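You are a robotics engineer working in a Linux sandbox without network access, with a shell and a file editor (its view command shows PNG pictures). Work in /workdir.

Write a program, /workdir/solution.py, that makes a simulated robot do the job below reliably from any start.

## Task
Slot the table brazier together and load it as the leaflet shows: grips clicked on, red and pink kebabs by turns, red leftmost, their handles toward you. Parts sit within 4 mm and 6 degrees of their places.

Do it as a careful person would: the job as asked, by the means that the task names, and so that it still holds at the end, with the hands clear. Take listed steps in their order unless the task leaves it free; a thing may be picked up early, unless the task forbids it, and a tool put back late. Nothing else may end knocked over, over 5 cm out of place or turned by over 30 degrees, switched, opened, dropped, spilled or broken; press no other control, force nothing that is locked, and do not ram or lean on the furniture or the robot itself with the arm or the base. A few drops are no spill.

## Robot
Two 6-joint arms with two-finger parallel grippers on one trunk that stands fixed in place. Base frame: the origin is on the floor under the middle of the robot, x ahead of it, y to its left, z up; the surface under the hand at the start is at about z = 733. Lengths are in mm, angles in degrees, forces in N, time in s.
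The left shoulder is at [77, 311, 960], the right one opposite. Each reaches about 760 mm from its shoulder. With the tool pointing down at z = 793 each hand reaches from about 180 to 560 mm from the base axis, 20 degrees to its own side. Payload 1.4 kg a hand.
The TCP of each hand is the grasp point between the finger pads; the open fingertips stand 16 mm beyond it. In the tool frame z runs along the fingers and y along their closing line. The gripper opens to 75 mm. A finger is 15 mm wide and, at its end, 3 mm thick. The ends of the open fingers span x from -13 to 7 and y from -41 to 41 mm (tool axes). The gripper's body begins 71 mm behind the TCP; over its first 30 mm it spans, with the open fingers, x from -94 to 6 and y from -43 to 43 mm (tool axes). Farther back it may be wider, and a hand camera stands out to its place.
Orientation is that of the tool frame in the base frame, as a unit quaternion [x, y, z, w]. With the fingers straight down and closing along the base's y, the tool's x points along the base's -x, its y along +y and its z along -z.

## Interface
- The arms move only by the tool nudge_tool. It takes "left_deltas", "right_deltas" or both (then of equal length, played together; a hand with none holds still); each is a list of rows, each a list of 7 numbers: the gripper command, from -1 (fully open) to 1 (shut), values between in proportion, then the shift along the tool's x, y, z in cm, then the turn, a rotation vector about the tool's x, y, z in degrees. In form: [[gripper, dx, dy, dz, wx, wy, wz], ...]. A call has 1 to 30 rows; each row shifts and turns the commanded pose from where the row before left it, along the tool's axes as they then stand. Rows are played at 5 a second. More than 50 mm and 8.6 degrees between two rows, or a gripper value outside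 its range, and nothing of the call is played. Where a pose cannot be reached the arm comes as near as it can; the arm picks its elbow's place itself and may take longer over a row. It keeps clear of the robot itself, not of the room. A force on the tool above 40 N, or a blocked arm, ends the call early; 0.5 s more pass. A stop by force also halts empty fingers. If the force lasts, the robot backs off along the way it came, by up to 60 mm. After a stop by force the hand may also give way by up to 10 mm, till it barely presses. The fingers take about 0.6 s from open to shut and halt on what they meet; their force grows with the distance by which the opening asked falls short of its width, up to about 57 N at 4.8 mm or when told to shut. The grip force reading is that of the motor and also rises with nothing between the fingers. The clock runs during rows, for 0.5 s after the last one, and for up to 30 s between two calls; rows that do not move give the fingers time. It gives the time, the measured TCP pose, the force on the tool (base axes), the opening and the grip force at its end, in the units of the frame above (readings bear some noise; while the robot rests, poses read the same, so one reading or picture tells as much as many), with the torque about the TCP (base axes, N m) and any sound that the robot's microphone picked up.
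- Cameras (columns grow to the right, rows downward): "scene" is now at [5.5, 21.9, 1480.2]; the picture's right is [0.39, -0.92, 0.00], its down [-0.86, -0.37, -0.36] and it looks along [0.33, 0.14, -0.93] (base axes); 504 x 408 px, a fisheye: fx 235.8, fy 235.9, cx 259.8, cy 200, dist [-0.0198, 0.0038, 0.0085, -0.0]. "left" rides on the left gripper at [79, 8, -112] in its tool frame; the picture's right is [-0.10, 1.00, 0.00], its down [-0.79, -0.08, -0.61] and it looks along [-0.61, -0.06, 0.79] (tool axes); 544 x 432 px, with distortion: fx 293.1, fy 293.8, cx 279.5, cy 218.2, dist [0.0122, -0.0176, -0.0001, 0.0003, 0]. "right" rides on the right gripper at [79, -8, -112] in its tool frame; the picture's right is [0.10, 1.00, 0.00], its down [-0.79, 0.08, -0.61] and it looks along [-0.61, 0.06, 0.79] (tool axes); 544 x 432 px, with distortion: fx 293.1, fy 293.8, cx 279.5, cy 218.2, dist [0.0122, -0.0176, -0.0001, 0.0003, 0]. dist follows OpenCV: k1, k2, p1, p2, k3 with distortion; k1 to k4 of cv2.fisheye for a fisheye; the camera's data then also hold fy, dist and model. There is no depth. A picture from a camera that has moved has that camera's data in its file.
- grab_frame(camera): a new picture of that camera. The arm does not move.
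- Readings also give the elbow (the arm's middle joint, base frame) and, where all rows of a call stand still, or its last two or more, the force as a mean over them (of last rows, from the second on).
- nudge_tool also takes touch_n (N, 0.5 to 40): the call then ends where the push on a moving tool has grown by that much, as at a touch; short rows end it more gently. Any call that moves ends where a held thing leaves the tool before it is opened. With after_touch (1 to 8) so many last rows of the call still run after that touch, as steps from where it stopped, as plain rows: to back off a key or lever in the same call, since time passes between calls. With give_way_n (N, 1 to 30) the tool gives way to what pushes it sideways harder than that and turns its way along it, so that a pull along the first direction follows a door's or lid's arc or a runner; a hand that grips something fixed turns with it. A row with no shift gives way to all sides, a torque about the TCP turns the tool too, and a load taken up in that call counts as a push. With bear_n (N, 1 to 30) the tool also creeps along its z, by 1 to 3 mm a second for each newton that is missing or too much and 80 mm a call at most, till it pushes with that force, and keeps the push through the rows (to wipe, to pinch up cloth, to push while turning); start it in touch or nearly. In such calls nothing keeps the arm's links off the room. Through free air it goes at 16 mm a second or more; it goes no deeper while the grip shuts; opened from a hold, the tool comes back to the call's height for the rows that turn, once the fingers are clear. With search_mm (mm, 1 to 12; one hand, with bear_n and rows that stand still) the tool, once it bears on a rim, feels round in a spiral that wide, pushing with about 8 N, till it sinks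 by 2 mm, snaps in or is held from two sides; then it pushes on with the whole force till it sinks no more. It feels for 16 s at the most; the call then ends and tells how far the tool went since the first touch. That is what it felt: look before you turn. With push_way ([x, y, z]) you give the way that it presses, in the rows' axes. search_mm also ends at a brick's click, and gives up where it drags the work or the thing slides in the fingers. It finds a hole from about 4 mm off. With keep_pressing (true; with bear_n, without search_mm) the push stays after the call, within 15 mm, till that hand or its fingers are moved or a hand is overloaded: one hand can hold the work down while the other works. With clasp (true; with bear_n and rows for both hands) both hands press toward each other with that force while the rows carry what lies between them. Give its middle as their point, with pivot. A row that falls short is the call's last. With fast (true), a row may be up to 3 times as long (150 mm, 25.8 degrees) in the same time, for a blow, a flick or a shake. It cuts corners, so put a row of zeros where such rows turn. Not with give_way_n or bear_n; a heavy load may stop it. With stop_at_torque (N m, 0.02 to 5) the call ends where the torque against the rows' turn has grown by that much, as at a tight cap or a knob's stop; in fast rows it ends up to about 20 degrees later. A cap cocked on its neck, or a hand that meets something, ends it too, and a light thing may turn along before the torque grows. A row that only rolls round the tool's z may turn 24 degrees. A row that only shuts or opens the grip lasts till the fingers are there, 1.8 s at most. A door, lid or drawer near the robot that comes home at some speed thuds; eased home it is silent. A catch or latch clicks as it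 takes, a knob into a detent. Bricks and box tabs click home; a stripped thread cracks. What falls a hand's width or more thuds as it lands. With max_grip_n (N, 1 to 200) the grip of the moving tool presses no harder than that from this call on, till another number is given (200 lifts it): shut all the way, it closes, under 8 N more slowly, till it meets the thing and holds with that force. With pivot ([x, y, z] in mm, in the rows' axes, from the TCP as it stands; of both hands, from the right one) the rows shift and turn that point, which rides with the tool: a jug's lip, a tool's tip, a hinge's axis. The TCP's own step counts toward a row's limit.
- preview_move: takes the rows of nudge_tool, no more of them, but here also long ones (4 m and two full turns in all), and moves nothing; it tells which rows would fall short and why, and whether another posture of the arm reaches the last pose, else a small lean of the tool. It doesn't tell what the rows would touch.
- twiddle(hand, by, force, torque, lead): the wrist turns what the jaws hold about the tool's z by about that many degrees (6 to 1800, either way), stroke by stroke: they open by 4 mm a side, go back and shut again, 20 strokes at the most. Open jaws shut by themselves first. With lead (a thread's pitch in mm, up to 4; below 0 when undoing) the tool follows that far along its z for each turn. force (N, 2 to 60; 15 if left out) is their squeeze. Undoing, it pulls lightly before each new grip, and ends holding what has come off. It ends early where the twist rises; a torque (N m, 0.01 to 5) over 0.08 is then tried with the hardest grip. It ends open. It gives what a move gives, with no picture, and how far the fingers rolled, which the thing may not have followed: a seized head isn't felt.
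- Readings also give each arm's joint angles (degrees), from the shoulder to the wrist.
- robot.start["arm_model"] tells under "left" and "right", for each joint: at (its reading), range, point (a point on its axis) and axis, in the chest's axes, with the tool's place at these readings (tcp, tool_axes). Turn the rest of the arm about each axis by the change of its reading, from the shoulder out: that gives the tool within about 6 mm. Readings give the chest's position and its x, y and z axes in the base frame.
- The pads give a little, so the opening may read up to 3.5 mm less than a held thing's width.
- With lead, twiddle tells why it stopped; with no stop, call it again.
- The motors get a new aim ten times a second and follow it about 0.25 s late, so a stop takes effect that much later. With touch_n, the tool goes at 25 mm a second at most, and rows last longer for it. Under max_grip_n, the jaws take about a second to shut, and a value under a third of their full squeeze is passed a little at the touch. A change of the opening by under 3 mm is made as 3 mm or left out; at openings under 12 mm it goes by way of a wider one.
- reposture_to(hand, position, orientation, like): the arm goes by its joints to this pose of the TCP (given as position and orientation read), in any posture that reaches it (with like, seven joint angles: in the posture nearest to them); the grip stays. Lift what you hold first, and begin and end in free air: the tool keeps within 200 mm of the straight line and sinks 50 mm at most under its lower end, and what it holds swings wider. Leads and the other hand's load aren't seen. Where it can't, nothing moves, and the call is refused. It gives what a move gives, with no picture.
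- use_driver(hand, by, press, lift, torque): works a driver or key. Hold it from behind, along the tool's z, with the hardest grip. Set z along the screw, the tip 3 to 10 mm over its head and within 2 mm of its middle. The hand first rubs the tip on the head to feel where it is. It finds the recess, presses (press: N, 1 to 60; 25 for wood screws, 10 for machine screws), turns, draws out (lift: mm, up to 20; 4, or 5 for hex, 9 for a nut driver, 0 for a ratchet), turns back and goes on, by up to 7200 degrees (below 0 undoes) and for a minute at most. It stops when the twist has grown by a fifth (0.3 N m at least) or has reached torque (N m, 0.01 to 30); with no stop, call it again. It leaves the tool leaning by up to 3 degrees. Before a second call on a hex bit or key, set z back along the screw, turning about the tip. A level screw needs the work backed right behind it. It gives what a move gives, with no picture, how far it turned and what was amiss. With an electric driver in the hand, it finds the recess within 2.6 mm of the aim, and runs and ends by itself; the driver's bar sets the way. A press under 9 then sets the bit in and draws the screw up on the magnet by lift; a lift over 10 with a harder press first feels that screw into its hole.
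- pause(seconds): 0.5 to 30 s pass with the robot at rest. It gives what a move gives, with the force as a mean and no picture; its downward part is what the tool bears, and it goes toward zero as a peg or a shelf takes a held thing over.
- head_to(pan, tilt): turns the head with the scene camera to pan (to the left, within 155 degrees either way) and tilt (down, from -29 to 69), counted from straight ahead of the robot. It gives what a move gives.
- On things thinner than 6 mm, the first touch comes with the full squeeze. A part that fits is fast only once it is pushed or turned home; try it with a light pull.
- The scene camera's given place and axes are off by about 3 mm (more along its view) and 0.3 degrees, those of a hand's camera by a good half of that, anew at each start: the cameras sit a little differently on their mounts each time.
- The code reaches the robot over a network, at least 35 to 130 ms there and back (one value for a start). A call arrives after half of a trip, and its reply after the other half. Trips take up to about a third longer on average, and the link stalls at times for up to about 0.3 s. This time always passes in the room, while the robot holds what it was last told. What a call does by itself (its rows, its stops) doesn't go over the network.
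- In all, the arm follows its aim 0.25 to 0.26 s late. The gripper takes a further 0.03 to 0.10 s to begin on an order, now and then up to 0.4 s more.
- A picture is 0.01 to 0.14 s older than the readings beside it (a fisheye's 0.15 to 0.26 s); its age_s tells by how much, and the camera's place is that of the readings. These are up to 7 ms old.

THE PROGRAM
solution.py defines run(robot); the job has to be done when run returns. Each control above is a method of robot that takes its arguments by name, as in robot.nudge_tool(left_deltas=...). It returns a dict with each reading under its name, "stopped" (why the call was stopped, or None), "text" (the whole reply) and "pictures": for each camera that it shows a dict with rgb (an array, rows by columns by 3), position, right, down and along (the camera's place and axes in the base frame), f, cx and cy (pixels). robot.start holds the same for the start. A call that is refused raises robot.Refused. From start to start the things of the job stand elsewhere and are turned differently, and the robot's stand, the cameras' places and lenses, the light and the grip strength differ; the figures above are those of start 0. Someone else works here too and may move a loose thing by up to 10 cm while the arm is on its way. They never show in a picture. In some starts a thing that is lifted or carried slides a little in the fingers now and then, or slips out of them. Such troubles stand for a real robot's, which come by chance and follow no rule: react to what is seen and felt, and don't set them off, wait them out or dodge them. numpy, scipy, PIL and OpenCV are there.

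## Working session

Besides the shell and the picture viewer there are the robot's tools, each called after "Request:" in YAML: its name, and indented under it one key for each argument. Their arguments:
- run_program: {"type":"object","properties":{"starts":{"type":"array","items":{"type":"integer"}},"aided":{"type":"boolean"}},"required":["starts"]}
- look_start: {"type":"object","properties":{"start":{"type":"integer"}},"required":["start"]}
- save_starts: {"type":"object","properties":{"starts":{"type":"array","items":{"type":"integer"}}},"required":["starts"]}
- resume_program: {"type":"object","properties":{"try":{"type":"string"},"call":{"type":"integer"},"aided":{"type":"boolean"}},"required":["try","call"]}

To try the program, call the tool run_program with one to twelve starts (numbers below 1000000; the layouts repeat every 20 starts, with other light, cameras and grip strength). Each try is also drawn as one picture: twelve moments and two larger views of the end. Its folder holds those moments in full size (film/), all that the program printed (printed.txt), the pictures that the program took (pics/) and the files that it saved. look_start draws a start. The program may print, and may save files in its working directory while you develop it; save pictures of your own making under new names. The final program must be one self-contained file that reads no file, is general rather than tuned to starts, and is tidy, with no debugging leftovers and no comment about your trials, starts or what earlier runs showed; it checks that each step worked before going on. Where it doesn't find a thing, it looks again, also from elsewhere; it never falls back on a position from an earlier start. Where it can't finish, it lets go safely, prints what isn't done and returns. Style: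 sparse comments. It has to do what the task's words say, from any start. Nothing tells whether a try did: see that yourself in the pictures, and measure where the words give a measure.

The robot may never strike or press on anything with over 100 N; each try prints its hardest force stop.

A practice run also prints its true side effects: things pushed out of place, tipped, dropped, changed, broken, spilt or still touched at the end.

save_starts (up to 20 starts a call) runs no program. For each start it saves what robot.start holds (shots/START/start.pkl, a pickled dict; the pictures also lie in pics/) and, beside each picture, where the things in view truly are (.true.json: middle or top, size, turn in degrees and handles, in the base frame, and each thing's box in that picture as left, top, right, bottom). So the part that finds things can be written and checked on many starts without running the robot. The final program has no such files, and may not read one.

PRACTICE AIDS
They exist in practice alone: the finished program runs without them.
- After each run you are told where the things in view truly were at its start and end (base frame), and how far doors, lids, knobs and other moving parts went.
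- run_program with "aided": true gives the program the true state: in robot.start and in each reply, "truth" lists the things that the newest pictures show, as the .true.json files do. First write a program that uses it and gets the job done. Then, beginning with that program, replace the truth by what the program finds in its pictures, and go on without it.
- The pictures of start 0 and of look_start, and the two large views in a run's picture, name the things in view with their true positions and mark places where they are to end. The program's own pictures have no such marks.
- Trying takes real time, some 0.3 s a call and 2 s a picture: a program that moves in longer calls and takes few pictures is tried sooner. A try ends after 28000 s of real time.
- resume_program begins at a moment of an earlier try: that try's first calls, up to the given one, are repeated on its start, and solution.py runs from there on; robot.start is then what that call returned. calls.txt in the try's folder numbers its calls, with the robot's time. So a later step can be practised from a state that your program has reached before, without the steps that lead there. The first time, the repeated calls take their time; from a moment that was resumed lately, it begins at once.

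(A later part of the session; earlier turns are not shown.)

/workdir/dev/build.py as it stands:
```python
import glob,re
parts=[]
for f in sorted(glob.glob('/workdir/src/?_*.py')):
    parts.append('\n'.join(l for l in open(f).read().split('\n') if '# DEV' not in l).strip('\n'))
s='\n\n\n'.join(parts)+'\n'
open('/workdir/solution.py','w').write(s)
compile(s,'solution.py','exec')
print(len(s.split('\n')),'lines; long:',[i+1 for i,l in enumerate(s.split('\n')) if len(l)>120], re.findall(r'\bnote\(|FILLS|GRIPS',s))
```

Request:
resume_program:
  try: "109_start383"
  call: 209

```text
start 383: the program ran to its end; ended at 634 s after 61 calls; force stops 0; side effects: none; picture: runs/110_start383/film.png
truly, at the start (base frame, mm): brazier base middle [513.0, 92.0, 747.0], turned -85.0 degrees; brazier end plate middle [550.0, 430.0, 801.0], turned -90.0 degrees; notched side plate middle [440.0, 430.0, 776.0], turned -90.0 degrees; brazier end plate middle [753.0, 436.0, 744.0], turned 102.0 degrees; notched side plate middle [495.0, 430.0, 776.0], turned -90.0 degrees; coal grate middle [336.0, 510.0, 749.0], turned -81.0 degrees; charcoal briquette middle [292.0, 153.0, 749.0], turned -103.0 degrees; charcoal briquette middle [337.0, -21.0, 749.0], turned 74.0 degrees; lamb cube kebab middle [525.0, -166.0, 751.0], turned -92.0 degrees; minced kebab middle [522.0, -260.0, 751.0], turned -92.0 degrees; lamb cube kebab middle [524.0, -213.0, 751.0], turned -92.0 degrees; minced kebab middle [518.0, -401.0, 751.0], turned -92.0 degrees; lamb cube kebab middle [519.0, -354.0, 751.0], turned -92.0 degrees; minced kebab middle [521.0, -307.0, 751.0], turned -92.0 degrees; wooden carrying grip middle [293.0, -122.0, 739.0], turned -77.0 degrees;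 wooden carrying grip middle [299.0, -209.0, 739.0], turned 103.0 degrees
truly, at the end (base frame, mm): brazier base middle [492.0, 72.0, 747.0], turned -79.0 degrees; brazier end plate middle [467.0, 192.0, 804.0], turned -169.0 degrees; notched side plate middle [440.0, 430.0, 776.0], turned -90.0 degrees; brazier end plate middle [516.0, -47.0, 804.0], turned -169.0 degrees; notched side plate middle [495.0, 430.0, 776.0], turned -90.0 degrees; coal grate middle [336.0, 510.0, 749.0], turned -81.0 degrees; charcoal briquette middle [292.0, 153.0, 749.0], turned -103.0 degrees; charcoal briquette middle [337.0, -21.0, 749.0], turned 74.0 degrees; lamb cube kebab middle [525.0, -166.0, 751.0], turned -92.0 degrees; minced kebab middle [522.0, -260.0, 751.0], turned -92.0 degrees; lamb cube kebab middle [524.0, -213.0, 751.0], turned -92.0 degrees; minced kebab middle [518.0, -401.0, 751.0], turned -92.0 degrees; lamb cube kebab middle [519.0, -354.0, 751.0], turned -92.0 degrees; minced kebab middle [521.0, -307.0, 751.0], turned -92.0 degrees; wooden carrying grip middle [293.0, -122.0, 739.0], turned -77.0 degrees; wooden carrying grip middle [299.0, -209.0, 739.0], turned 103.0 degrees
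```

```bash
cd /workdir; cp bak/solution_ctx26b.py solution.py; d=$(ls -d runs/*_start383 | tail -1); echo $d; cut -c1-170 $d/dev.log | head -40
```

```text
runs/110_start383
CHECKPOINT 40 E2 clock 500  t=51 M104
    press 13 [766.4 446.9 765.3  85.9 105.8  54. ] [ 1.  -0.6  1.5] [-0.9, 0.3, 2.6]
    press 0.0 [702.4 372.7 744.1  88.7 109.7  52.5] [ -8.9   6.7 -10.5] [5.6, 2.8, 5.9]
    drawn [-50. -80.] 11.77119859768813
  [52] L B:16/98/1.0 E2:23/75/1.2
  [54] L B:9/95/1.2
  [56] L S2:22/94/0.6
    fallen end_plate1 [723.4 368.4 743.2] 3 [784. 378. 753.  81. -69. -58.] 0.10 [796. 440. 754.  88. -53. -46.] 0.56 [713. 396. 740.  49.  81.  95.] 0.41 [794. 438. 759.
  [59] L 
  [61] L B:9/96/0.9
    fallen end_plate1 [773.4 448.4 743.2] 5 [784. 378. 753.  81. -69. -58.] 0.10 [797. 441. 754.  88. -53. -46.] 0.58 [790. 442. 761.  85. -49. -48.] 0.37 [791. 442. 760.
    on edge set()
CHECKPOINT 61 E2 clock 556  t=110 M297
    choose ('left', 'end_plate1') skew [ -9.8  23.5  42.8 -18.8 135.1 -70.3] 17.3
    doubt {'left'} 0.72 0.72 False 0.25 [ 0.1 -0.1 -0.  -0.   0.1 -0.1]
    doubt {'left'} 0.72 0.7 False 1.0 [ 0.3 -0.1 -0.1  0.1 -0.2 -0.3]
  [64] L E1*:57/71/1.8
    at grasp [ 2.2 -0.7  2.8]
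    closed 9.2 54.4 [ 1.4 -1.7 -5.6 -0.1  0.3  0.3]
  [70] L E1*:52/85/1.7
    in hand 4.4 [2.5 0.  3.3 0.9 1.5 0.3] 
CHECKPOINT 70 E2 clock 582  t=128 M297
    put end_plate1 left ('end_plate', 1) [inf inf]
  [72] L Q2:12/91/0.9 E2:13/90/0.9 B:12/99/1.4 E1*:52/84/1.1
  [75] R p3:20/91/0.2 Q2:19/94/1.9 r1:16/87/0.9 E1*:46/83/2.7
  [77] R Q2:19/93/0.9 r2:16/93/1.1 r1:16/84/0.5 E1*:49/87/1.9
    taking [-0.9 -0.3  0.5]
    closed 2.8 53.8 [-1.1  0.1  0.4  0.3  0.3 -0.1]
  [85] R Q2:19/91/1.3 r2:19/85/1.5 T:13/100/1.1 E1*:41/94/1.1
CHECKPOINT 85 E2 clock 610  t=157 M297
    put end_plate1 right ('end_plate', 1) [inf 0.9]
  [87] R T:9/95/1.8 r2:9/79/0.4 E1*:41/91/0.4 B*:10/100/0.7
    blind [-0.2 -0.4 28.2  0.  -0.  -0. ]
  [90] R T:9/96/0.4 r2:10/78/0.5 E1*:39/87/0.5 B*:11/99/0.7
  [91] L Q2:18/93/0.8 g1:11/99/1.0 g2:10/85/1.2 E1*:35/95/1.6 B*:17/80/1.1
    mouth [-0.2 -0.5 28.4  0.1 -0.4 -0. ] [0.3 0.2 0.2 0.1 0.2 0.1]
    dip (0, 0) [-0.3 -0.3  9.7  0.   0.  -0.1] [-0.2 -0.3 -0.3]
  [97] R T:10/99/0.5 r2:12/74/0.8 E1*:36/85/0.4 B*:13/100/2.4
    down [ 0.5  0.  -1.6  0.  -0.2 -0. ] [-0.3  0.8  1. ]
  [101] L Q2:18/95/0.7 T:10/74/0.2 g1:10/96/0.2 E1*:42/90/1.4
```

```bash
cd /workdir; python3 dev/build.py; cp solution.py bak/solution_ctx26c.py; python3 -m pyflakes solution.py 2>&1 | head; grep -n "note(\|DEV\|TRIALS\|truth\|pickle" solution.py; cd /tmp && python3 -c "import runpy; print(runpy.run_path('/workdir/solution.py')['run'])"
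```

```text
3024 lines; long: [] []
python3.13: No module named pyflakes
<function run at 0x7fd9cf179120>
```

Request:
run_program:
  starts: [392,393,394,395,396,397,398,399,500,501,502,503]

```text
start 392: the program ran to its end; ended at 1154 s after 633 calls; force stops 0; side effects: none; picture: runs/111_start392/film.png
truly, at the start (base frame, mm): brazier base middle [473.0, -1.0, 747.0], turned 86.0 degrees; brazier end plate middle [500.0, 330.0, 801.0], turned -90.0 degrees; notched side plate middle [390.0, 330.0, 776.0], turned -90.0 degrees; brazier end plate middle [668.0, 298.0, 744.0], turned 88.0 degrees; notched side plate middle [445.0, 330.0, 776.0], turned -90.0 degrees; coal grate middle [284.0, 351.0, 749.0], turned -91.0 degrees; charcoal briquette middle [241.0, 88.0, 749.0], turned 134.0 degrees; charcoal briquette middle [268.0, -118.0, 749.0], turned -50.0 degrees; lamb cube kebab middle [441.0, -228.0, 751.0], turned -87.0 degrees; minced kebab middle [446.0, -322.0, 751.0], turned -87.0 degrees; lamb cube kebab middle [444.0, -275.0, 751.0], turned -87.0 degrees; minced kebab middle [455.0, -462.0, 751.0], turned -87.0 degrees; lamb cube kebab middle [452.0, -415.0, 751.0], turned -87.0 degrees; minced kebab middle [449.0, -368.0, 751.0], turned -87.0 degrees; wooden carrying grip middle [230.0, -224.0, 739.0], turned -77.0 degrees; wooden carrying grip middle [239.0, -435.0, 739.0], turned 37.0 degrees
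truly, at the end (base frame, mm): brazier base middle [464.0, 1.0, 747.0], turned 102.0 degrees; brazier end plate middle [439.0, 120.0, 803.0], turned 12.0 degrees; notched side plate middle [401.0, -12.0, 808.0], turned 102.0 degrees; brazier end plate middle [490.0, -118.0, 803.0], turned 12.0 degrees; notched side plate middle [528.0, 15.0, 808.0], turned -78.0 degrees; coal grate middle [467.0, 2.0, 791.0], turned -78.0 degrees; charcoal briquette middle [479.0, -66.0, 795.0], turned -78.0 degrees; charcoal briquette middle [450.0, 68.0, 795.0], turned -78.0 degrees; lamb cube kebab middle [427.0, 13.0, 839.0], turned -78.0 degrees; minced kebab middle [417.0, 49.0, 839.0], turned -78.0 degrees; lamb cube kebab middle [441.0, -62.0, 839.0], turned -78.0 degrees; minced kebab middle [452.0, -99.0, 839.0], turned -78.0 degrees; lamb cube kebab middle [410.0, 87.0, 839.0], turned -78.0 degrees; minced kebab middle [434.0, -24.0, 839.0], turned -78.0 degrees; wooden carrying grip middle [490.0, -118.0, 863.0], turned 12.0 degrees; wooden carrying grip middle [439.0, 120.0, 863.0], turned -168.0 degrees
setback: lost sight of base
the brazier is assembled and loaded

start 393: the program ran to its end; ended at 1130 s after 645 calls; force stops 0; side effects: none; picture: runs/111_start393/film.png
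truly, at the start (base frame, mm): brazier base middle [493.0, 85.0, 747.0], turned -91.0 degrees; brazier end plate middle [484.0, 408.0, 801.0], turned 87.0 degrees; notched side plate middle [390.0, 430.0, 776.0], turned -90.0 degrees; brazier end plate middle [690.0, 451.0, 744.0], turned -127.0 degrees; notched side plate middle [445.0, 430.0, 776.0], turned -90.0 degrees; coal grate middle [263.0, 472.0, 749.0], turned -86.0 degrees; charcoal briquette middle [304.0, 218.0, 749.0], turned -64.0 degrees; charcoal briquette middle [312.0, -7.0, 749.0], turned 77.0 degrees; lamb cube kebab middle [471.0, -147.0, 751.0], turned -84.0 degrees; minced kebab middle [481.0, -240.0, 751.0], turned -84.0 degrees; lamb cube kebab middle [476.0, -193.0, 751.0], turned -84.0 degrees; minced kebab middle [495.0, -381.0, 751.0], turned -84.0 degrees; lamb cube kebab middle [490.0, -334.0, 751.0], turned -84.0 degrees; minced kebab middle [485.0, -287.0, 751.0], turned -84.0 degrees; wooden carrying grip middle [231.0, -12.0, 739.0], turned 81.0 degrees; wooden carrying grip middle [278.0, -148.0, 746.0], turned -64.0 degrees
truly, at the end (base frame, mm): brazier base middle [481.0, 79.0, 747.0], turned -92.0 degrees; brazier end plate middle [484.0, 201.0, 803.0], turned -2.0 degrees; notched side plate middle [416.0, 82.0, 808.0], turned 88.0 degrees; brazier end plate middle [477.0, -42.0, 804.0], turned -2.0 degrees; notched side plate middle [546.0, 77.0, 808.0], turned 88.0 degrees; coal grate middle [481.0, 81.0, 791.0], turned 89.0 degrees; charcoal briquette middle [483.0, 148.0, 795.0], turned -92.0 degrees; charcoal briquette middle [479.0, 14.0, 795.0], turned 88.0 degrees; lamb cube kebab middle [449.0, 176.0, 839.0], turned -91.0 degrees; minced kebab middle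 [445.0, 61.0, 839.0], turned -92.0 degrees; lamb cube kebab middle [446.0, 100.0, 839.0], turned -92.0 degrees; minced kebab middle [449.0, 138.0, 839.0], turned -92.0 degrees; lamb cube kebab middle [444.0, 24.0, 839.0], turned -92.0 degrees; minced kebab middle [444.0, -14.0, 839.0], turned -92.0 degrees; wooden carrying grip middle [477.0, -42.0, 863.0], turned -1.0 degrees; wooden carrying grip middle [484.0, 201.0, 863.0], turned -2.0 degrees
setback: lost sight of grate
setback: lost sight of pink_kebab2
setback: lost sight of pink_kebab2
the brazier is assembled and loaded

start 394: the program ran to its end; ended at 896 s after 513 calls; force stops 0; side effects: none; picture: runs/111_start394/film.png
truly, at the start (base frame, mm): brazier base middle [507.0, 110.0, 747.0], turned -88.0 degrees; brazier end plate middle [550.0, 430.0, 801.0], turned -90.0 degrees; notched side plate middle [440.0, 430.0, 776.0], turned -90.0 degrees; brazier end plate middle [605.0, 430.0, 801.0], turned -90.0 degrees; notched side plate middle [495.0, 430.0, 776.0], turned -90.0 degrees; coal grate middle [337.0, 403.0, 749.0], turned -88.0 degrees; charcoal briquette middle [317.0, 172.0, 749.0], turned 111.0 degrees; charcoal briquette middle [330.0, -14.0, 749.0], turned 30.0 degrees; lamb cube kebab middle [495.0, -148.0, 751.0], turned -92.0 degrees; minced kebab middle [492.0, -242.0, 751.0], turned -92.0 degrees; lamb cube kebab middle [493.0, -195.0, 751.0], turned -92.0 degrees; minced kebab middle [488.0, -383.0, 751.0], turned -92.0 degrees; lamb cube kebab middle [489.0, -336.0, 751.0], turned -92.0 degrees; minced kebab middle [491.0, -289.0, 751.0], turned -92.0 degrees; wooden carrying grip middle [304.0, -167.0, 739.0], turned 66.0 degrees; wooden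 carrying grip middle [281.0, -275.0, 746.0], turned -63.0 degrees
truly, at the end (base frame, mm): brazier base middle [500.0, 92.0, 747.0], turned -82.0 degrees; brazier end plate middle [482.0, 213.0, 803.0], turned 8.0 degrees; notched side plate middle [436.0, 83.0, 808.0], turned 99.0 degrees; brazier end plate middle [518.0, -29.0, 803.0], turned -172.0 degrees; notched side plate middle [564.0, 102.0, 808.0], turned 99.0 degrees; coal grate middle [501.0, 92.0, 791.0], turned -82.0 degrees; charcoal briquette middle [490.0, 160.0, 795.0], turned 98.0 degrees; charcoal briquette middle [511.0, 26.0, 795.0], turned -82.0 degrees; lamb cube kebab middle [453.0, 181.0, 839.0], turned -82.0 degrees; minced kebab middle [457.0, 144.0, 839.0], turned -81.0 degrees; lamb cube kebab middle [464.0, 106.0, 839.0], turned -82.0 degrees; minced kebab middle [469.0, 68.0, 839.0], turned -82.0 degrees; lamb cube kebab middle [473.0, 31.0, 839.0], turned -82.0 degrees; minced kebab middle [480.0, -7.0, 839.0], turned -82.0 degrees; wooden carrying grip middle [518.0, -28.0, 863.0], turned -172.0 degrees; wooden carrying grip middle [482.0, 213.0, 863.0], turned 8.0 degrees
the brazier is assembled and loaded

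start 395: the program ran to its end; ended at 984 s after 571 calls; force stops 0; side effects: none; picture: runs/111_start395/film.png
truly, at the start (base frame, mm): brazier base middle [516.0, 77.0, 747.0], turned -172.0 degrees; brazier end plate middle [550.0, 380.0, 801.0], turned -90.0 degrees; notched side plate middle [440.0, 380.0, 776.0], turned -90.0 degrees; brazier end plate middle [681.0, 407.0, 744.0], turned -63.0 degrees; notched side plate middle [495.0, 380.0, 776.0], turned -90.0 degrees; coal grate middle [327.0, 332.0, 749.0], turned 90.0 degrees; charcoal briquette middle [292.0, 134.0, 749.0], turned 95.0 degrees; charcoal briquette middle [303.0, -223.0, 749.0], turned 88.0 degrees; lamb cube kebab middle [487.0, -159.0, 751.0], turned -74.0 degrees; minced kebab middle [513.0, -250.0, 751.0], turned -74.0 degrees; lamb cube kebab middle [500.0, -205.0, 751.0], turned -74.0 degrees; minced kebab middle [551.0, -386.0, 751.0], turned -74.0 degrees; lamb cube kebab middle [539.0, -340.0, 751.0], turned -74.0 degrees; minced kebab middle [526.0, -295.0, 751.0], turned -74.0 degrees; wooden carrying grip middle [285.0, -68.0, 739.0], turned -127.0 degrees; wooden carrying grip middle [264.0, -321.0, 746.0], turned -91.0 degrees
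truly, at the end (base frame, mm): brazier base middle [496.0, 57.0, 747.0], turned -76.0 degrees; brazier end plate middle [467.0, 176.0, 803.0], turned -166.0 degrees; notched side plate middle [433.0, 42.0, 808.0], turned 104.0 degrees; brazier end plate middle [525.0, -61.0, 803.0], turned 14.0 degrees; notched side plate middle [559.0, 73.0, 808.0], turned 104.0 degrees; coal grate middle [497.0, 59.0, 791.0], turned 104.0 degrees; charcoal briquette middle [481.0, 125.0, 795.0], turned 104.0 degrees; charcoal briquette middle [513.0, -9.0, 795.0], turned 104.0 degrees; lamb cube kebab middle [440.0, 141.0, 839.0], turned -76.0 degrees; minced kebab middle [449.0, 104.0, 839.0], turned -76.0 degrees; lamb cube kebab middle [458.0, 67.0, 839.0], turned -76.0 degrees; minced kebab middle [486.0, -43.0, 839.0], turned -76.0 degrees; lamb cube kebab middle [474.0, -7.0, 839.0], turned -76.0 degrees; minced kebab middle [465.0, 30.0, 839.0], turned -76.0 degrees; wooden carrying grip middle [467.0, 175.0, 863.0], turned -166.0 degrees; wooden carrying grip middle [525.0, -61.0, 863.0], turned 14.0 degrees
setback: lost sight of grip2
setback: lost sight of grip2
the brazier is assembled and loaded

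start 396: the program ran to its end; ended at 1035 s after 596 calls; force stops 0; side effects: none; picture: runs/111_start396/film.png
truly, at the start (base frame, mm): brazier base middle [531.0, 50.0, 747.0], turned -94.0 degrees; brazier end plate middle [663.0, 389.0, 749.0], turned 91.0 degrees; notched side plate middle [440.0, 380.0, 776.0], turned -90.0 degrees; brazier end plate middle [620.0, 495.0, 759.0], turned -89.0 degrees; notched side plate middle [495.0, 380.0, 776.0], turned -90.0 degrees; coal grate middle [322.0, 345.0, 749.0], turned -86.0 degrees; charcoal briquette middle [305.0, 74.0, 749.0], turned 28.0 degrees; charcoal briquette middle [359.0, -66.0, 749.0], turned -111.0 degrees; lamb cube kebab middle [493.0, -205.0, 751.0], turned -78.0 degrees; minced kebab middle [512.0, -297.0, 751.0], turned -78.0 degrees; lamb cube kebab middle [503.0, -251.0, 751.0], turned -78.0 degrees; minced kebab middle [540.0, -435.0, 751.0], turned -78.0 degrees; lamb cube kebab middle [531.0, -389.0, 751.0], turned -78.0 degrees; minced kebab middle [521.0, -343.0, 751.0], turned -78.0 degrees; wooden carrying grip middle [280.0, -121.0, 746.0], turned -99.0 degrees; wooden carrying grip middle [291.0, -287.0, 746.0], turned -64.0 degrees
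truly, at the end (base frame, mm): brazier base middle [506.0, 62.0, 747.0], turned -80.0 degrees; brazier end plate middle [527.0, -58.0, 803.0], turned 10.0 degrees; notched side plate middle [442.0, 51.0, 808.0], turned 100.0 degrees; brazier end plate middle [485.0, 182.0, 803.0], turned 10.0 degrees; notched side plate middle [570.0, 73.0, 808.0], turned 100.0 degrees; coal grate middle [506.0, 63.0, 791.0], turned -80.0 degrees; charcoal briquette middle [518.0, -4.0, 795.0], turned -80.0 degrees; charcoal briquette middle [493.0, 129.0, 795.0], turned -80.0 degrees; lamb cube kebab middle [482.0, -1.0, 839.0], turned -80.0 degrees; minced kebab middle [475.0, 36.0, 839.0], turned -80.0 degrees; lamb cube kebab middle [467.0, 74.0, 839.0], turned -80.0 degrees; minced kebab middle [462.0, 111.0, 839.0], turned -80.0 degrees; lamb cube kebab middle [455.0, 149.0, 839.0], turned -80.0 degrees; minced kebab middle [489.0, -37.0, 839.0], turned -80.0 degrees; wooden carrying grip middle [485.0, 182.0, 863.0], turned 10.0 degrees; wooden carrying grip middle [527.0, -58.0, 863.0], turned 10.0 degrees
setback: lost sight of grate
setback: lost sight of grip1
the brazier is assembled and loaded

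start 397: the program ran to its end; ended at 1066 s after 617 calls; force stops 0; side effects: none; picture: runs/111_start397/film.png
truly, at the start (base frame, mm): brazier base middle [491.0, 90.0, 747.0], turned -86.0 degrees; brazier end plate middle [586.0, 416.0, 768.0], turned 89.0 degrees; notched side plate middle [390.0, 430.0, 776.0], turned -90.0 degrees; brazier end plate middle [666.0, 442.0, 744.0], turned -91.0 degrees; notched side plate middle [445.0, 430.0, 776.0], turned -90.0 degrees; coal grate middle [283.0, 458.0, 749.0], turned 71.0 degrees; charcoal briquette middle [303.0, 169.0, 749.0], turned 125.0 degrees; charcoal briquette middle [253.0, 55.0, 749.0], turned 5.0 degrees; lamb cube kebab middle [447.0, -130.0, 751.0], turned -90.0 degrees; minced kebab middle [447.0, -224.0, 751.0], turned -90.0 degrees; lamb cube kebab middle [447.0, -177.0, 751.0], turned -90.0 degrees; minced kebab middle [448.0, -365.0, 751.0], turned -90.0 degrees; lamb cube kebab middle [448.0, -318.0, 751.0], turned -90.0 degrees; minced kebab middle [448.0, -271.0, 751.0], turned -90.0 degrees; wooden carrying grip middle [240.0, -21.0, 739.0], turned 140.0 degrees; wooden carrying grip middle [241.0, -164.0, 739.0], turned 149.0 degrees
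truly, at the end (base frame, mm): brazier base middle [484.0, 103.0, 747.0], turned -77.0 degrees; brazier end plate middle [455.0, 221.0, 803.0], turned -167.0 degrees; notched side plate middle [421.0, 88.0, 808.0], turned 103.0 degrees; brazier end plate middle [513.0, -15.0, 803.0], turned -167.0 degrees; notched side plate middle [547.0, 118.0, 808.0], turned 103.0 degrees; coal grate middle [486.0, 103.0, 791.0], turned 104.0 degrees; charcoal briquette middle [469.0, 170.0, 795.0], turned 103.0 degrees; charcoal briquette middle [500.0, 37.0, 795.0], turned -76.0 degrees; lamb cube kebab middle [429.0, 188.0, 839.0], turned -76.0 degrees; minced kebab middle [473.0, 3.0, 839.0], turned -76.0 degrees; lamb cube kebab middle [446.0, 113.0, 839.0], turned -77.0 degrees; minced kebab middle [436.0, 149.0, 839.0], turned -76.0 degrees; lamb cube kebab middle [464.0, 40.0, 839.0], turned -77.0 degrees; minced kebab middle [455.0, 77.0, 839.0], turned -76.0 degrees; wooden carrying grip middle [455.0, 221.0, 863.0], turned -167.0 degrees; wooden carrying grip middle [513.0, -15.0, 863.0], turned 13.0 degrees
setback: lost sight of briquette2
the brazier is assembled and loaded

start 398: the program ran to its end; ended at 1253 s after 690 calls; force stops 0; side effects: none; picture: runs/111_start398/film.png
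truly, at the start (base frame, mm): brazier base middle [562.0, 18.0, 747.0], turned -91.0 degrees; brazier end plate middle [600.0, 330.0, 801.0], turned -90.0 degrees; notched side plate middle [490.0, 330.0, 776.0], turned -90.0 degrees; brazier end plate middle [717.0, 358.0, 753.0], turned -88.0 degrees; notched side plate middle [545.0, 330.0, 776.0], turned -90.0 degrees; coal grate middle [369.0, 251.0, 749.0], turned -95.0 degrees; charcoal briquette middle [370.0, 94.0, 749.0], turned 175.0 degrees; charcoal briquette middle [379.0, -13.0, 749.0], turned -48.0 degrees; lamb cube kebab middle [528.0, -222.0, 751.0], turned -95.0 degrees; minced kebab middle [520.0, -316.0, 751.0], turned -95.0 degrees; lamb cube kebab middle [524.0, -269.0, 751.0], turned -95.0 degrees; minced kebab middle [508.0, -457.0, 751.0], turned -95.0 degrees; lamb cube kebab middle [512.0, -410.0, 751.0], turned -95.0 degrees; minced kebab middle [516.0, -363.0, 751.0], turned -95.0 degrees; wooden carrying grip middle [319.0, -190.0, 739.0], turned 95.0 degrees; wooden carrying grip middle [328.0, -313.0, 746.0], turned -76.0 degrees
truly, at the end (base frame, mm): brazier base middle [469.0, 4.0, 747.0], turned -77.0 degrees; brazier end plate middle [442.0, 122.0, 804.0], turned -167.0 degrees; notched side plate middle [405.0, -11.0, 808.0], turned 103.0 degrees; brazier end plate middle [497.0, -115.0, 803.0], turned -167.0 degrees; notched side plate middle [532.0, 18.0, 809.0], turned 103.0 degrees; coal grate middle [469.0, 3.0, 791.0], turned -78.0 degrees; charcoal briquette middle [483.0, -63.0, 795.0], turned 103.0 degrees; charcoal briquette middle [453.0, 70.0, 795.0], turned -77.0 degrees; lamb cube kebab middle [447.0, -60.0, 839.0], turned -77.0 degrees; minced kebab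 middle [422.0, 51.0, 839.0], turned -77.0 degrees; lamb cube kebab middle [431.0, 14.0, 839.0], turned -77.0 degrees; minced kebab middle [458.0, -96.0, 839.0], turned -77.0 degrees; lamb cube kebab middle [413.0, 88.0, 839.0], turned -77.0 degrees; minced kebab middle [439.0, -22.0, 839.0], turned -77.0 degrees; wooden carrying grip middle [497.0, -115.0, 863.0], turned 13.0 degrees; wooden carrying grip middle [442.0, 122.0, 863.0], turned 13.0 degrees
setback: grate has slipped out of the fingers
setback: briquette1 has slipped out of the fingers
setback: side_plate1 has slipped out of the fingers
setback: out of reach
setback: pink_kebab2 has slipped out of the fingers
the brazier is assembled and loaded

start 399: the program ran to its end; ended at 960 s after 532 calls; force stops 0; side effects: none; picture: runs/111_start399/film.png
truly, at the start (base frame, mm): brazier base middle [527.0, 58.0, 747.0], turned -93.0 degrees; brazier end plate middle [550.0, 380.0, 801.0], turned -90.0 degrees; notched side plate middle [440.0, 380.0, 776.0], turned -90.0 degrees; brazier end plate middle [688.0, 410.0, 744.0], turned -76.0 degrees; notched side plate middle [495.0, 380.0, 776.0], turned -90.0 degrees; coal grate middle [319.0, 430.0, 749.0], turned -88.0 degrees; charcoal briquette middle [360.0, -56.0, 749.0], turned 69.0 degrees; charcoal briquette middle [299.0, 97.0, 749.0], turned 174.0 degrees; lamb cube kebab middle [505.0, -218.0, 751.0], turned -84.0 degrees; minced kebab middle [514.0, -312.0, 751.0], turned -84.0 degrees; lamb cube kebab middle [509.0, -265.0, 751.0], turned -84.0 degrees; minced kebab middle [528.0, -452.0, 751.0], turned -84.0 degrees; lamb cube kebab middle [523.0, -405.0, 751.0], turned -84.0 degrees; minced kebab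 middle [519.0, -358.0, 751.0], turned -84.0 degrees; wooden carrying grip middle [308.0, -206.0, 739.0], turned 64.0 degrees; wooden carrying grip middle [274.0, -313.0, 746.0], turned -94.0 degrees
truly, at the end (base frame, mm): brazier base middle [481.0, 49.0, 747.0], turned -88.0 degrees; brazier end plate middle [477.0, 171.0, 803.0], turned -178.0 degrees; notched side plate middle [416.0, 47.0, 808.0], turned 92.0 degrees; brazier end plate middle [484.0, -73.0, 804.0], turned 2.0 degrees; notched side plate middle [546.0, 51.0, 808.0], turned 92.0 degrees; coal grate middle [481.0, 50.0, 791.0], turned -88.0 degrees; charcoal briquette middle [480.0, 116.0, 795.0], turned 92.0 degrees; charcoal briquette middle [483.0, -20.0, 795.0], turned -88.0 degrees; lamb cube kebab middle [443.0, 142.0, 839.0], turned -88.0 degrees; minced kebab middle [447.0, 29.0, 839.0], turned -88.0 degrees; lamb cube kebab middle [446.0, 67.0, 839.0], turned -88.0 degrees; minced kebab middle [446.0, 105.0, 839.0], turned -88.0 degrees; lamb cube kebab middle [448.0, -9.0, 839.0], turned -88.0 degrees; minced kebab middle [451.0, -46.0, 839.0], turned -88.0 degrees; wooden carrying grip middle [484.0, -72.0, 863.0], turned 2.0 degrees; wooden carrying grip middle [477.0, 171.0, 863.0], turned 1.0 degrees
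setback: lost sight of briquette2
the brazier is assembled and loaded

start 500: the program ran to its end; ended at 1000 s after 559 calls; force stops 0; side effects: none; picture: runs/111_start500/film.png
truly, at the start (base frame, mm): brazier base middle [517.0, 102.0, 747.0], turned -98.0 degrees; brazier end plate middle [729.0, 313.0, 762.0], turned 85.0 degrees; notched side plate middle [440.0, 430.0, 776.0], turned -90.0 degrees; brazier end plate middle [605.0, 430.0, 801.0], turned -90.0 degrees; notched side plate middle [495.0, 430.0, 776.0], turned -90.0 degrees; coal grate middle [313.0, 433.0, 749.0], turned 81.0 degrees; charcoal briquette middle [309.0, 244.0, 749.0], turned 134.0 degrees; charcoal briquette middle [319.0, -65.0, 749.0], turned 107.0 degrees; lamb cube kebab middle [556.0, -162.0, 751.0], turned -100.0 degrees; minced kebab middle [539.0, -255.0, 751.0], turned -100.0 degrees; lamb cube kebab middle [547.0, -208.0, 751.0], turned -100.0 degrees; minced kebab middle [513.0, -393.0, 751.0], turned -100.0 degrees; lamb cube kebab middle [522.0, -347.0, 751.0], turned -100.0 degrees; minced kebab middle [530.0, -301.0, 751.0], turned -100.0 degrees; wooden carrying grip middle [314.0, -158.0, 739.0], turned 44.0 degrees; wooden carrying grip middle [310.0, -246.0, 739.0], turned 115.0 degrees
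truly, at the end (base frame, mm): brazier base middle [494.0, 81.0, 747.0], turned -88.0 degrees; brazier end plate middle [498.0, -40.0, 804.0], turned 2.0 degrees; notched side plate middle [429.0, 80.0, 809.0], turned 92.0 degrees; brazier end plate middle [490.0, 203.0, 803.0], turned -178.0 degrees; notched side plate middle [559.0, 84.0, 809.0], turned 92.0 degrees; coal grate middle [494.0, 82.0, 791.0], turned 92.0 degrees; charcoal briquette middle [492.0, 150.0, 795.0], turned 91.0 degrees; charcoal briquette middle [496.0, 13.0, 794.0], turned 92.0 degrees; lamb cube kebab middle [456.0, 176.0, 839.0], turned -88.0 degrees; minced kebab middle [458.0, 137.0, 839.0], turned -88.0 degrees; lamb cube kebab middle [457.0, 99.0, 839.0], turned -88.0 degrees; minced kebab middle [459.0, 62.0, 839.0], turned -88.0 degrees; lamb cube kebab middle [461.0, 24.0, 839.0], turned -88.0 degrees; minced kebab middle [462.0, -13.0, 839.0], turned -88.0 degrees; wooden carrying grip middle [490.0, 203.0, 863.0], turned -179.0 degrees; wooden carrying grip middle [498.0, -39.0, 863.0], turned 2.0 degrees
setback: lost sight of briquette1
the brazier is assembled and loaded

start 501: the program ran to its end; ended at 1200 s after 646 calls; force stops 0; side effects: none; picture: runs/111_start501/film.png
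truly, at the start (base frame, mm): brazier base middle [561.0, -34.0, 747.0], turned 95.0 degrees; brazier end plate middle [550.0, 280.0, 801.0], turned -90.0 degrees; notched side plate middle [440.0, 280.0, 776.0], turned -90.0 degrees; brazier end plate middle [642.0, 371.0, 745.0], turned -62.0 degrees; notched side plate middle [495.0, 280.0, 776.0], turned -90.0 degrees; coal grate middle [350.0, 221.0, 749.0], turned -89.0 degrees; charcoal briquette middle [336.0, -72.0, 749.0], turned 138.0 degrees; charcoal briquette middle [283.0, -157.0, 749.0], turned -166.0 degrees; lamb cube kebab middle [503.0, -303.0, 751.0], turned -83.0 degrees; minced kebab middle [515.0, -397.0, 751.0], turned -83.0 degrees; lamb cube kebab middle [509.0, -350.0, 751.0], turned -83.0 degrees; minced kebab middle [532.0, -537.0, 751.0], turned -83.0 degrees; lamb cube kebab middle [526.0, -490.0, 751.0], turned -83.0 degrees; minced kebab middle [520.0, -443.0, 751.0], turned -83.0 degrees; wooden carrying grip middle [376.0, -173.0, 739.0], turned -2.0 degrees; wooden carrying grip middle [323.0, -462.0, 746.0], turned -102.0 degrees
truly, at the end (base frame, mm): brazier base middle [465.0, -63.0, 747.0], turned 89.0 degrees; brazier end plate middle [467.0, 59.0, 803.0], turned 179.0 degrees; notched side plate middle [401.0, -62.0, 808.0], turned -91.0 degrees; brazier end plate middle [464.0, -185.0, 803.0], turned -1.0 degrees; notched side plate middle [530.0, -63.0, 808.0], turned -91.0 degrees; coal grate middle [465.0, -62.0, 791.0], turned -91.0 degrees; charcoal briquette middle [466.0, 4.0, 795.0], turned -91.0 degrees; charcoal briquette middle [465.0, -130.0, 795.0], turned -91.0 degrees; lamb cube kebab middle [431.0, 33.0, 839.0], turned -91.0 degrees; minced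 kebab middle [430.0, -5.0, 839.0], turned -90.0 degrees; lamb cube kebab middle [431.0, -43.0, 839.0], turned -90.0 degrees; minced kebab middle [430.0, -157.0, 839.0], turned -90.0 degrees; lamb cube kebab middle [430.0, -119.0, 839.0], turned -91.0 degrees; minced kebab middle [430.0, -81.0, 839.0], turned -91.0 degrees; wooden carrying grip middle [464.0, -184.0, 863.0], turned -1.0 degrees; wooden carrying grip middle [467.0, 59.0, 863.0], turned -1.0 degrees
setback: briquette2 has slipped out of the fingers
the brazier is assembled and loaded

start 502: the program ran to its end; ended at 969 s after 560 calls; force stops 0; side effects: mangal minced broken; picture: runs/111_start502/film.png
truly, at the start (base frame, mm): brazier base middle [454.0, 22.0, 747.0], turned -91.0 degrees; brazier end plate middle [500.0, 330.0, 801.0], turned -90.0 degrees; notched side plate middle [390.0, 330.0, 776.0], turned -90.0 degrees; brazier end plate middle [630.0, 291.0, 750.0], turned 16.0 degrees; notched side plate middle [445.0, 330.0, 776.0], turned -90.0 degrees; coal grate middle [290.0, 341.0, 749.0], turned 95.0 degrees; charcoal briquette middle [255.0, -1.0, 749.0], turned -130.0 degrees; charcoal briquette middle [251.0, -118.0, 749.0], turned 87.0 degrees; lamb cube kebab middle [434.0, -199.0, 751.0], turned -84.0 degrees; minced kebab middle [444.0, -293.0, 751.0], turned -84.0 degrees; lamb cube kebab middle [439.0, -246.0, 751.0], turned -84.0 degrees; minced kebab middle [458.0, -433.0, 751.0], turned -84.0 degrees; lamb cube kebab middle [453.0, -386.0, 751.0], turned -84.0 degrees; minced kebab middle [449.0, -340.0, 751.0], turned -84.0 degrees; wooden carrying grip middle [236.0, -213.0, 739.0], turned -39.0 degrees; wooden carrying grip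 middle [243.0, -406.0, 746.0], turned -109.0 degrees
truly, at the end (base frame, mm): brazier base middle [454.0, 22.0, 747.0], turned -91.0 degrees; brazier end plate middle [455.0, 144.0, 803.0], turned 179.0 degrees; notched side plate middle [389.0, 22.0, 808.0], turned 89.0 degrees; brazier end plate middle [453.0, -100.0, 803.0], turned -1.0 degrees; notched side plate middle [519.0, 21.0, 808.0], turned 89.0 degrees; coal grate middle [454.0, 23.0, 791.0], turned 89.0 degrees; charcoal briquette middle [453.0, -46.0, 795.0], turned -90.0 degrees; charcoal briquette middle [454.0, 90.0, 795.0], turned 89.0 degrees; lamb cube kebab middle [419.0, 42.0, 839.0], turned -91.0 degrees; minced kebab middle [419.0, 3.0, 839.0], turned -91.0 degrees; lamb cube kebab middle [417.0, -34.0, 839.0], turned -91.0 degrees; minced kebab middle [421.0, 80.0, 839.0], turned -91.0 degrees; lamb cube kebab middle [420.0, 118.0, 839.0], turned -91.0 degrees; minced kebab middle [451.0, -354.0, 751.0], turned -86.0 degrees; wooden carrying grip middle [455.0, 144.0, 863.0], turned 179.0 degrees; wooden carrying grip middle [453.0, -100.0, 863.0], turned -1.0 degrees
setback: lost sight of grip1
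setback: missed pink_kebab2
setback: missed pink_kebab2
setback: missed pink_kebab2
setback: missed pink_kebab2
setback: missed pink_kebab2
setback: missed pink_kebab2
setback: missed pink_kebab2
setback: missed pink_kebab2
not done: pink_kebab2

start 503: the program ran to its end; ended at 950 s after 534 calls; force stops 0; side effects: none; picture: runs/111_start503/film.png
truly, at the start (base frame, mm): brazier base middle [513.0, 92.0, 747.0], turned -85.0 degrees; brazier end plate middle [550.0, 430.0, 801.0], turned -90.0 degrees; notched side plate middle [440.0, 430.0, 776.0], turned -90.0 degrees; brazier end plate middle [753.0, 437.0, 744.0], turned 102.0 degrees; notched side plate middle [495.0, 430.0, 776.0], turned -90.0 degrees; coal grate middle [335.0, 511.0, 749.0], turned -81.0 degrees; charcoal briquette middle [292.0, 153.0, 749.0], turned -103.0 degrees; charcoal briquette middle [337.0, -21.0, 749.0], turned 74.0 degrees; lamb cube kebab middle [525.0, -166.0, 751.0], turned -92.0 degrees; minced kebab middle [522.0, -260.0, 751.0], turned -92.0 degrees; lamb cube kebab middle [524.0, -213.0, 751.0], turned -92.0 degrees; minced kebab middle [518.0, -401.0, 751.0], turned -92.0 degrees; lamb cube kebab middle [520.0, -354.0, 751.0], turned -92.0 degrees; minced kebab middle [521.0, -307.0, 751.0], turned -92.0 degrees; wooden carrying grip middle [293.0, -122.0, 739.0], turned -77.0 degrees; wooden carrying grip middle [299.0, -209.0, 739.0], turned 103.0 degrees
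truly, at the end (base frame, mm): brazier base middle [490.0, 72.0, 747.0], turned -79.0 degrees; brazier end plate middle [467.0, 191.0, 803.0], turned -169.0 degrees; notched side plate middle [426.0, 59.0, 808.0], turned 101.0 degrees; brazier end plate middle [513.0, -48.0, 803.0], turned -169.0 degrees; notched side plate middle [554.0, 85.0, 808.0], turned 101.0 degrees; coal grate middle [492.0, 72.0, 791.0], turned -79.0 degrees; charcoal briquette middle [504.0, 6.0, 795.0], turned -78.0 degrees; charcoal briquette middle [477.0, 137.0, 795.0], turned 101.0 degrees; lamb cube kebab middle [438.0, 159.0, 839.0], turned -79.0 degrees; minced kebab middle [459.0, 47.0, 839.0], turned -79.0 degrees; lamb cube kebab middle [453.0, 84.0, 839.0], turned -79.0 degrees; minced kebab middle [446.0, 121.0, 839.0], turned -79.0 degrees; lamb cube kebab middle [467.0, 10.0, 839.0], turned -79.0 degrees; minced kebab middle [474.0, -28.0, 839.0], turned -79.0 degrees; wooden carrying grip middle [467.0, 191.0, 863.0], turned -169.0 degrees; wooden carrying grip middle [513.0, -48.0, 863.0], turned 11.0 degrees
the brazier is assembled and loaded
```

```bash
cd /workdir && cmp solution.py bak/solution_ctx26c.py && echo same && sed -n 1,80p dev/measure.py
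```

```text
same
import sys, numpy as np
# rows: base, end, side, end, side, grate, briq, briq, red, pink, red, pink, red, pink, grip, grip
KINDS="base end side end side grate briq briq red pink red pink red pink grip grip".split()
def check(label, text):
    v=np.array(text.replace(';',' ').split(),float).reshape(16,4)
    b=v[0]; yaw=((b[3]+90)%180)  # turn of the long axis away from +y
    yaw=yaw-180 if yaw>90 else yaw
    # refine the turn from the two end plates
    e=v[1,:2]-v[3,:2]; e=e*np.sign(e[1]); L=e/np.linalg.norm(e); F=np.array([L[1],-L[0]])
    places=dict(end=[(0,122,803.3),(0,-122,803.3)],side=[(65,0,808.3),(-65,0,808.3)],grate=[(0,0,791)],briq=[(0,68,795),(0,-68,795)],
      red=[(-35,y,839) for y in (95,19,-57)],pink=[(-35,y,839) for y in (57,-19,-95)],grip=[(0,122,863),(0,-122,863)])
    worst=(0,'');wa=0; used=set()
    for k,r in zip(KINDS[1:],v[1:]):
        p=np.array([(r[:2]-b[:2])@F,(r[:2]-b[:2])@L,r[2]])
        d=[np.linalg.norm(p-q) for q in places[k]]; i=int(np.argmin(d)); assert (k,i) not in used; used.add((k,i))
        worst=max(worst,(d[i],k))
        ref={'end':90,'grip':90}.get(k,0)
        a=abs((r[3]-b[3]-ref+90)%180-90); wa=max(wa,a)
        if k in('red','pink'): assert abs(r[3]+90)<30
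    print(label,'worst %.1f mm (%s), %.0f deg'%(*worst,wa))
if __name__=='__main__':
  for line in sys.stdin:
    if line.strip():
        a,t=line.split(':'); check(a,t)
```

```bash
cd /workdir && ls runs | tail -15 && ls runs/111_start502 && tail -60 runs/111_start502/printed.txt
```

```text
108_start383
109_start383
110_start383
111_start392
111_start393
111_start394
111_start395
111_start396
111_start397
111_start398
111_start399
111_start500
111_start501
111_start502
111_start503
calls.txt
film
film.png
pics
printed.txt
solution.py
setback: lost sight of grip1
setback: missed pink_kebab2
setback: missed pink_kebab2
setback: missed pink_kebab2
setback: missed pink_kebab2
setback: missed pink_kebab2
setback: missed pink_kebab2
setback: missed pink_kebab2
setback: missed pink_kebab2
not done: pink_kebab2
```

```bash
cd /workdir && python3 dev/measure.py <<'E'
392: 464 1 747 102; 439 120 803 12; 401 -12 808 102; 490 -118 803 12; 528 15 808 -78; 467 2 791 -78; 479 -66 795 -78; 450 68 795 -78; 427 13 839 -78; 417 49 839 -78; 441 -62 839 -78; 452 -99 839 -78; 410 87 839 -78; 434 -24 839 -78; 490 -118 863 12; 439 120 863 -168
393: 481 79 747 -92; 484 201 803 -2; 416 82 808 88; 477 -42 804 -2; 546 77 808 88; 481 81 791 89; 483 148 795 -92; 479 14 795 88; 449 176 839 -91; 445 61 839 -92; 446 100 839 -92; 449 138 839 -92; 444 24 839 -92; 444 -14 839 -92; 477 -42 863 -1; 484 201 863 -2
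394: 500 92 747 -82; 482 213 803 8; 436 83 808 99; 518 -29 803 -172; 564 102 808 99; 501 92 791 -82; 490 160 795 98; 511 26 795 -82; 453 181 839 -82; 457 144 839 -81; 464 106 839 -82; 469 68 839 -82; 473 31 839 -82; 480 -7 839 -82; 518 -28 863 -172; 482 213 863 8
395: 496 57 747 -76; 467 176 803 -166; 433 42 808 104; 525 -61 803 14; 559 73 808 104; 497 59 791 104; 481 125 795 104; 513 -9 795 104; 440 141 839 -76; 449 104 839 -76; 458 67 839 -76; 486 -43 839 -76; 474 -7 839 -76; 465 30 839 -76; 467 175 863 -166; 525 -61 863 14
396: 506 62 747 -80; 527 -58 803 10; 442 51 808 100; 485 182 803 10; 570 73 808 100; 506 63 791 -80; 518 -4 795 -80; 493 129 795 -80; 482 -1 839 -80; 475 36 839 -80; 467 74 839 -80; 462 111 839 -80; 455 149 839 -80; 489 -37 839 -80; 485 182 863 10; 527 -58 863 10
397: 484 103 747 -77; 455 221 803 -167; 421 88 808 103; 513 -15 803 -167; 547 118 808 103; 486 103 791 104; 469 170 795 103; 500 37 795 -76; 429 188 839 -76; 473 3 839 -76; 446 113 839 -77; 436 149 839 -76; 464 40 839 -77; 455 77 839 -76; 455 221 863 -167; 513 -15 863 13
398: 469 4 747 -77; 442 122 804 -167; 405 -11 808 103; 497 -115 803 -167; 532 18 809 103; 469 3 791 -78; 483 -63 795 103; 453 70 795 -77; 447 -60 839 -77; 422 51 839 -77; 431 14 839 -77; 458 -96 839 -77; 413 88 839 -77; 439 -22 839 -77; 497 -115 863 13; 442 122 863 13
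399: 481 49 747 -88; 477 171 803 -178; 416 47 808 92; 484 -73 804 2; 546 51 808 92; 481 50 791 -88; 480 116 795 92; 483 -20 795 -88; 443 142 839 -88; 447 29 839 -88; 446 67 839 -88; 446 105 839 -88; 448 -9 839 -88; 451 -46 839 -88; 484 -72 863 2; 477 171 863 1
500: 494 81 747 -88; 498 -40 804 2; 429 80 809 92; 490 203 803 -178; 559 84 809 92; 494 82 791 92; 492 150 795 91; 496 13 794 92; 456 176 839 -88; 458 137 839 -88; 457 99 839 -88; 459 62 839 -88; 461 24 839 -88; 462 -13 839 -88; 490 203 863 -179; 498 -39 863 2
501: 465 -63 747 89; 467 59 803 179; 401 -62 808 -91; 464 -185 803 -1; 530 -63 808 -91; 465 -62 791 -91; 466 4 795 -91; 465 -130 795 -91; 431 33 839 -91; 430 -5 839 -90; 431 -43 839 -91; 430 -157 839 -90; 430 -119 839 -91; 430 -81 839 -91; 464 -184 863 -1; 467 59 863 -1
503: 490 72 747 -79; 467 191 803 -169; 426 59 808 101; 513 -48 803 -169; 554 85 808 101; 492 72 791 -79; 504 6 795 -78; 477 137 795 101; 438 159 839 -79; 459 47 839 -79; 453 84 839 -79; 446 121 839 -79; 467 10 839 -79; 474 -28 839 -79; 467 191 863 -169; 513 -48 863 11
E
```

```text
392 worst 3.2 mm (grate), 0 deg
393 worst 3.0 mm (briq), 1 deg
394 worst 1.6 mm (red), 1 deg
395 worst 2.3 mm (briq), 0 deg
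396 worst 1.4 mm (red), 0 deg
397 worst 2.0 mm (grate), 1 deg
398 worst 1.7 mm (pink), 1 deg
399 worst 2.5 mm (pink), 1 deg
500 worst 2.1 mm (pink), 1 deg
501 worst 1.3 mm (briq), 1 deg
503 worst 2.0 mm (grate), 1 deg
```

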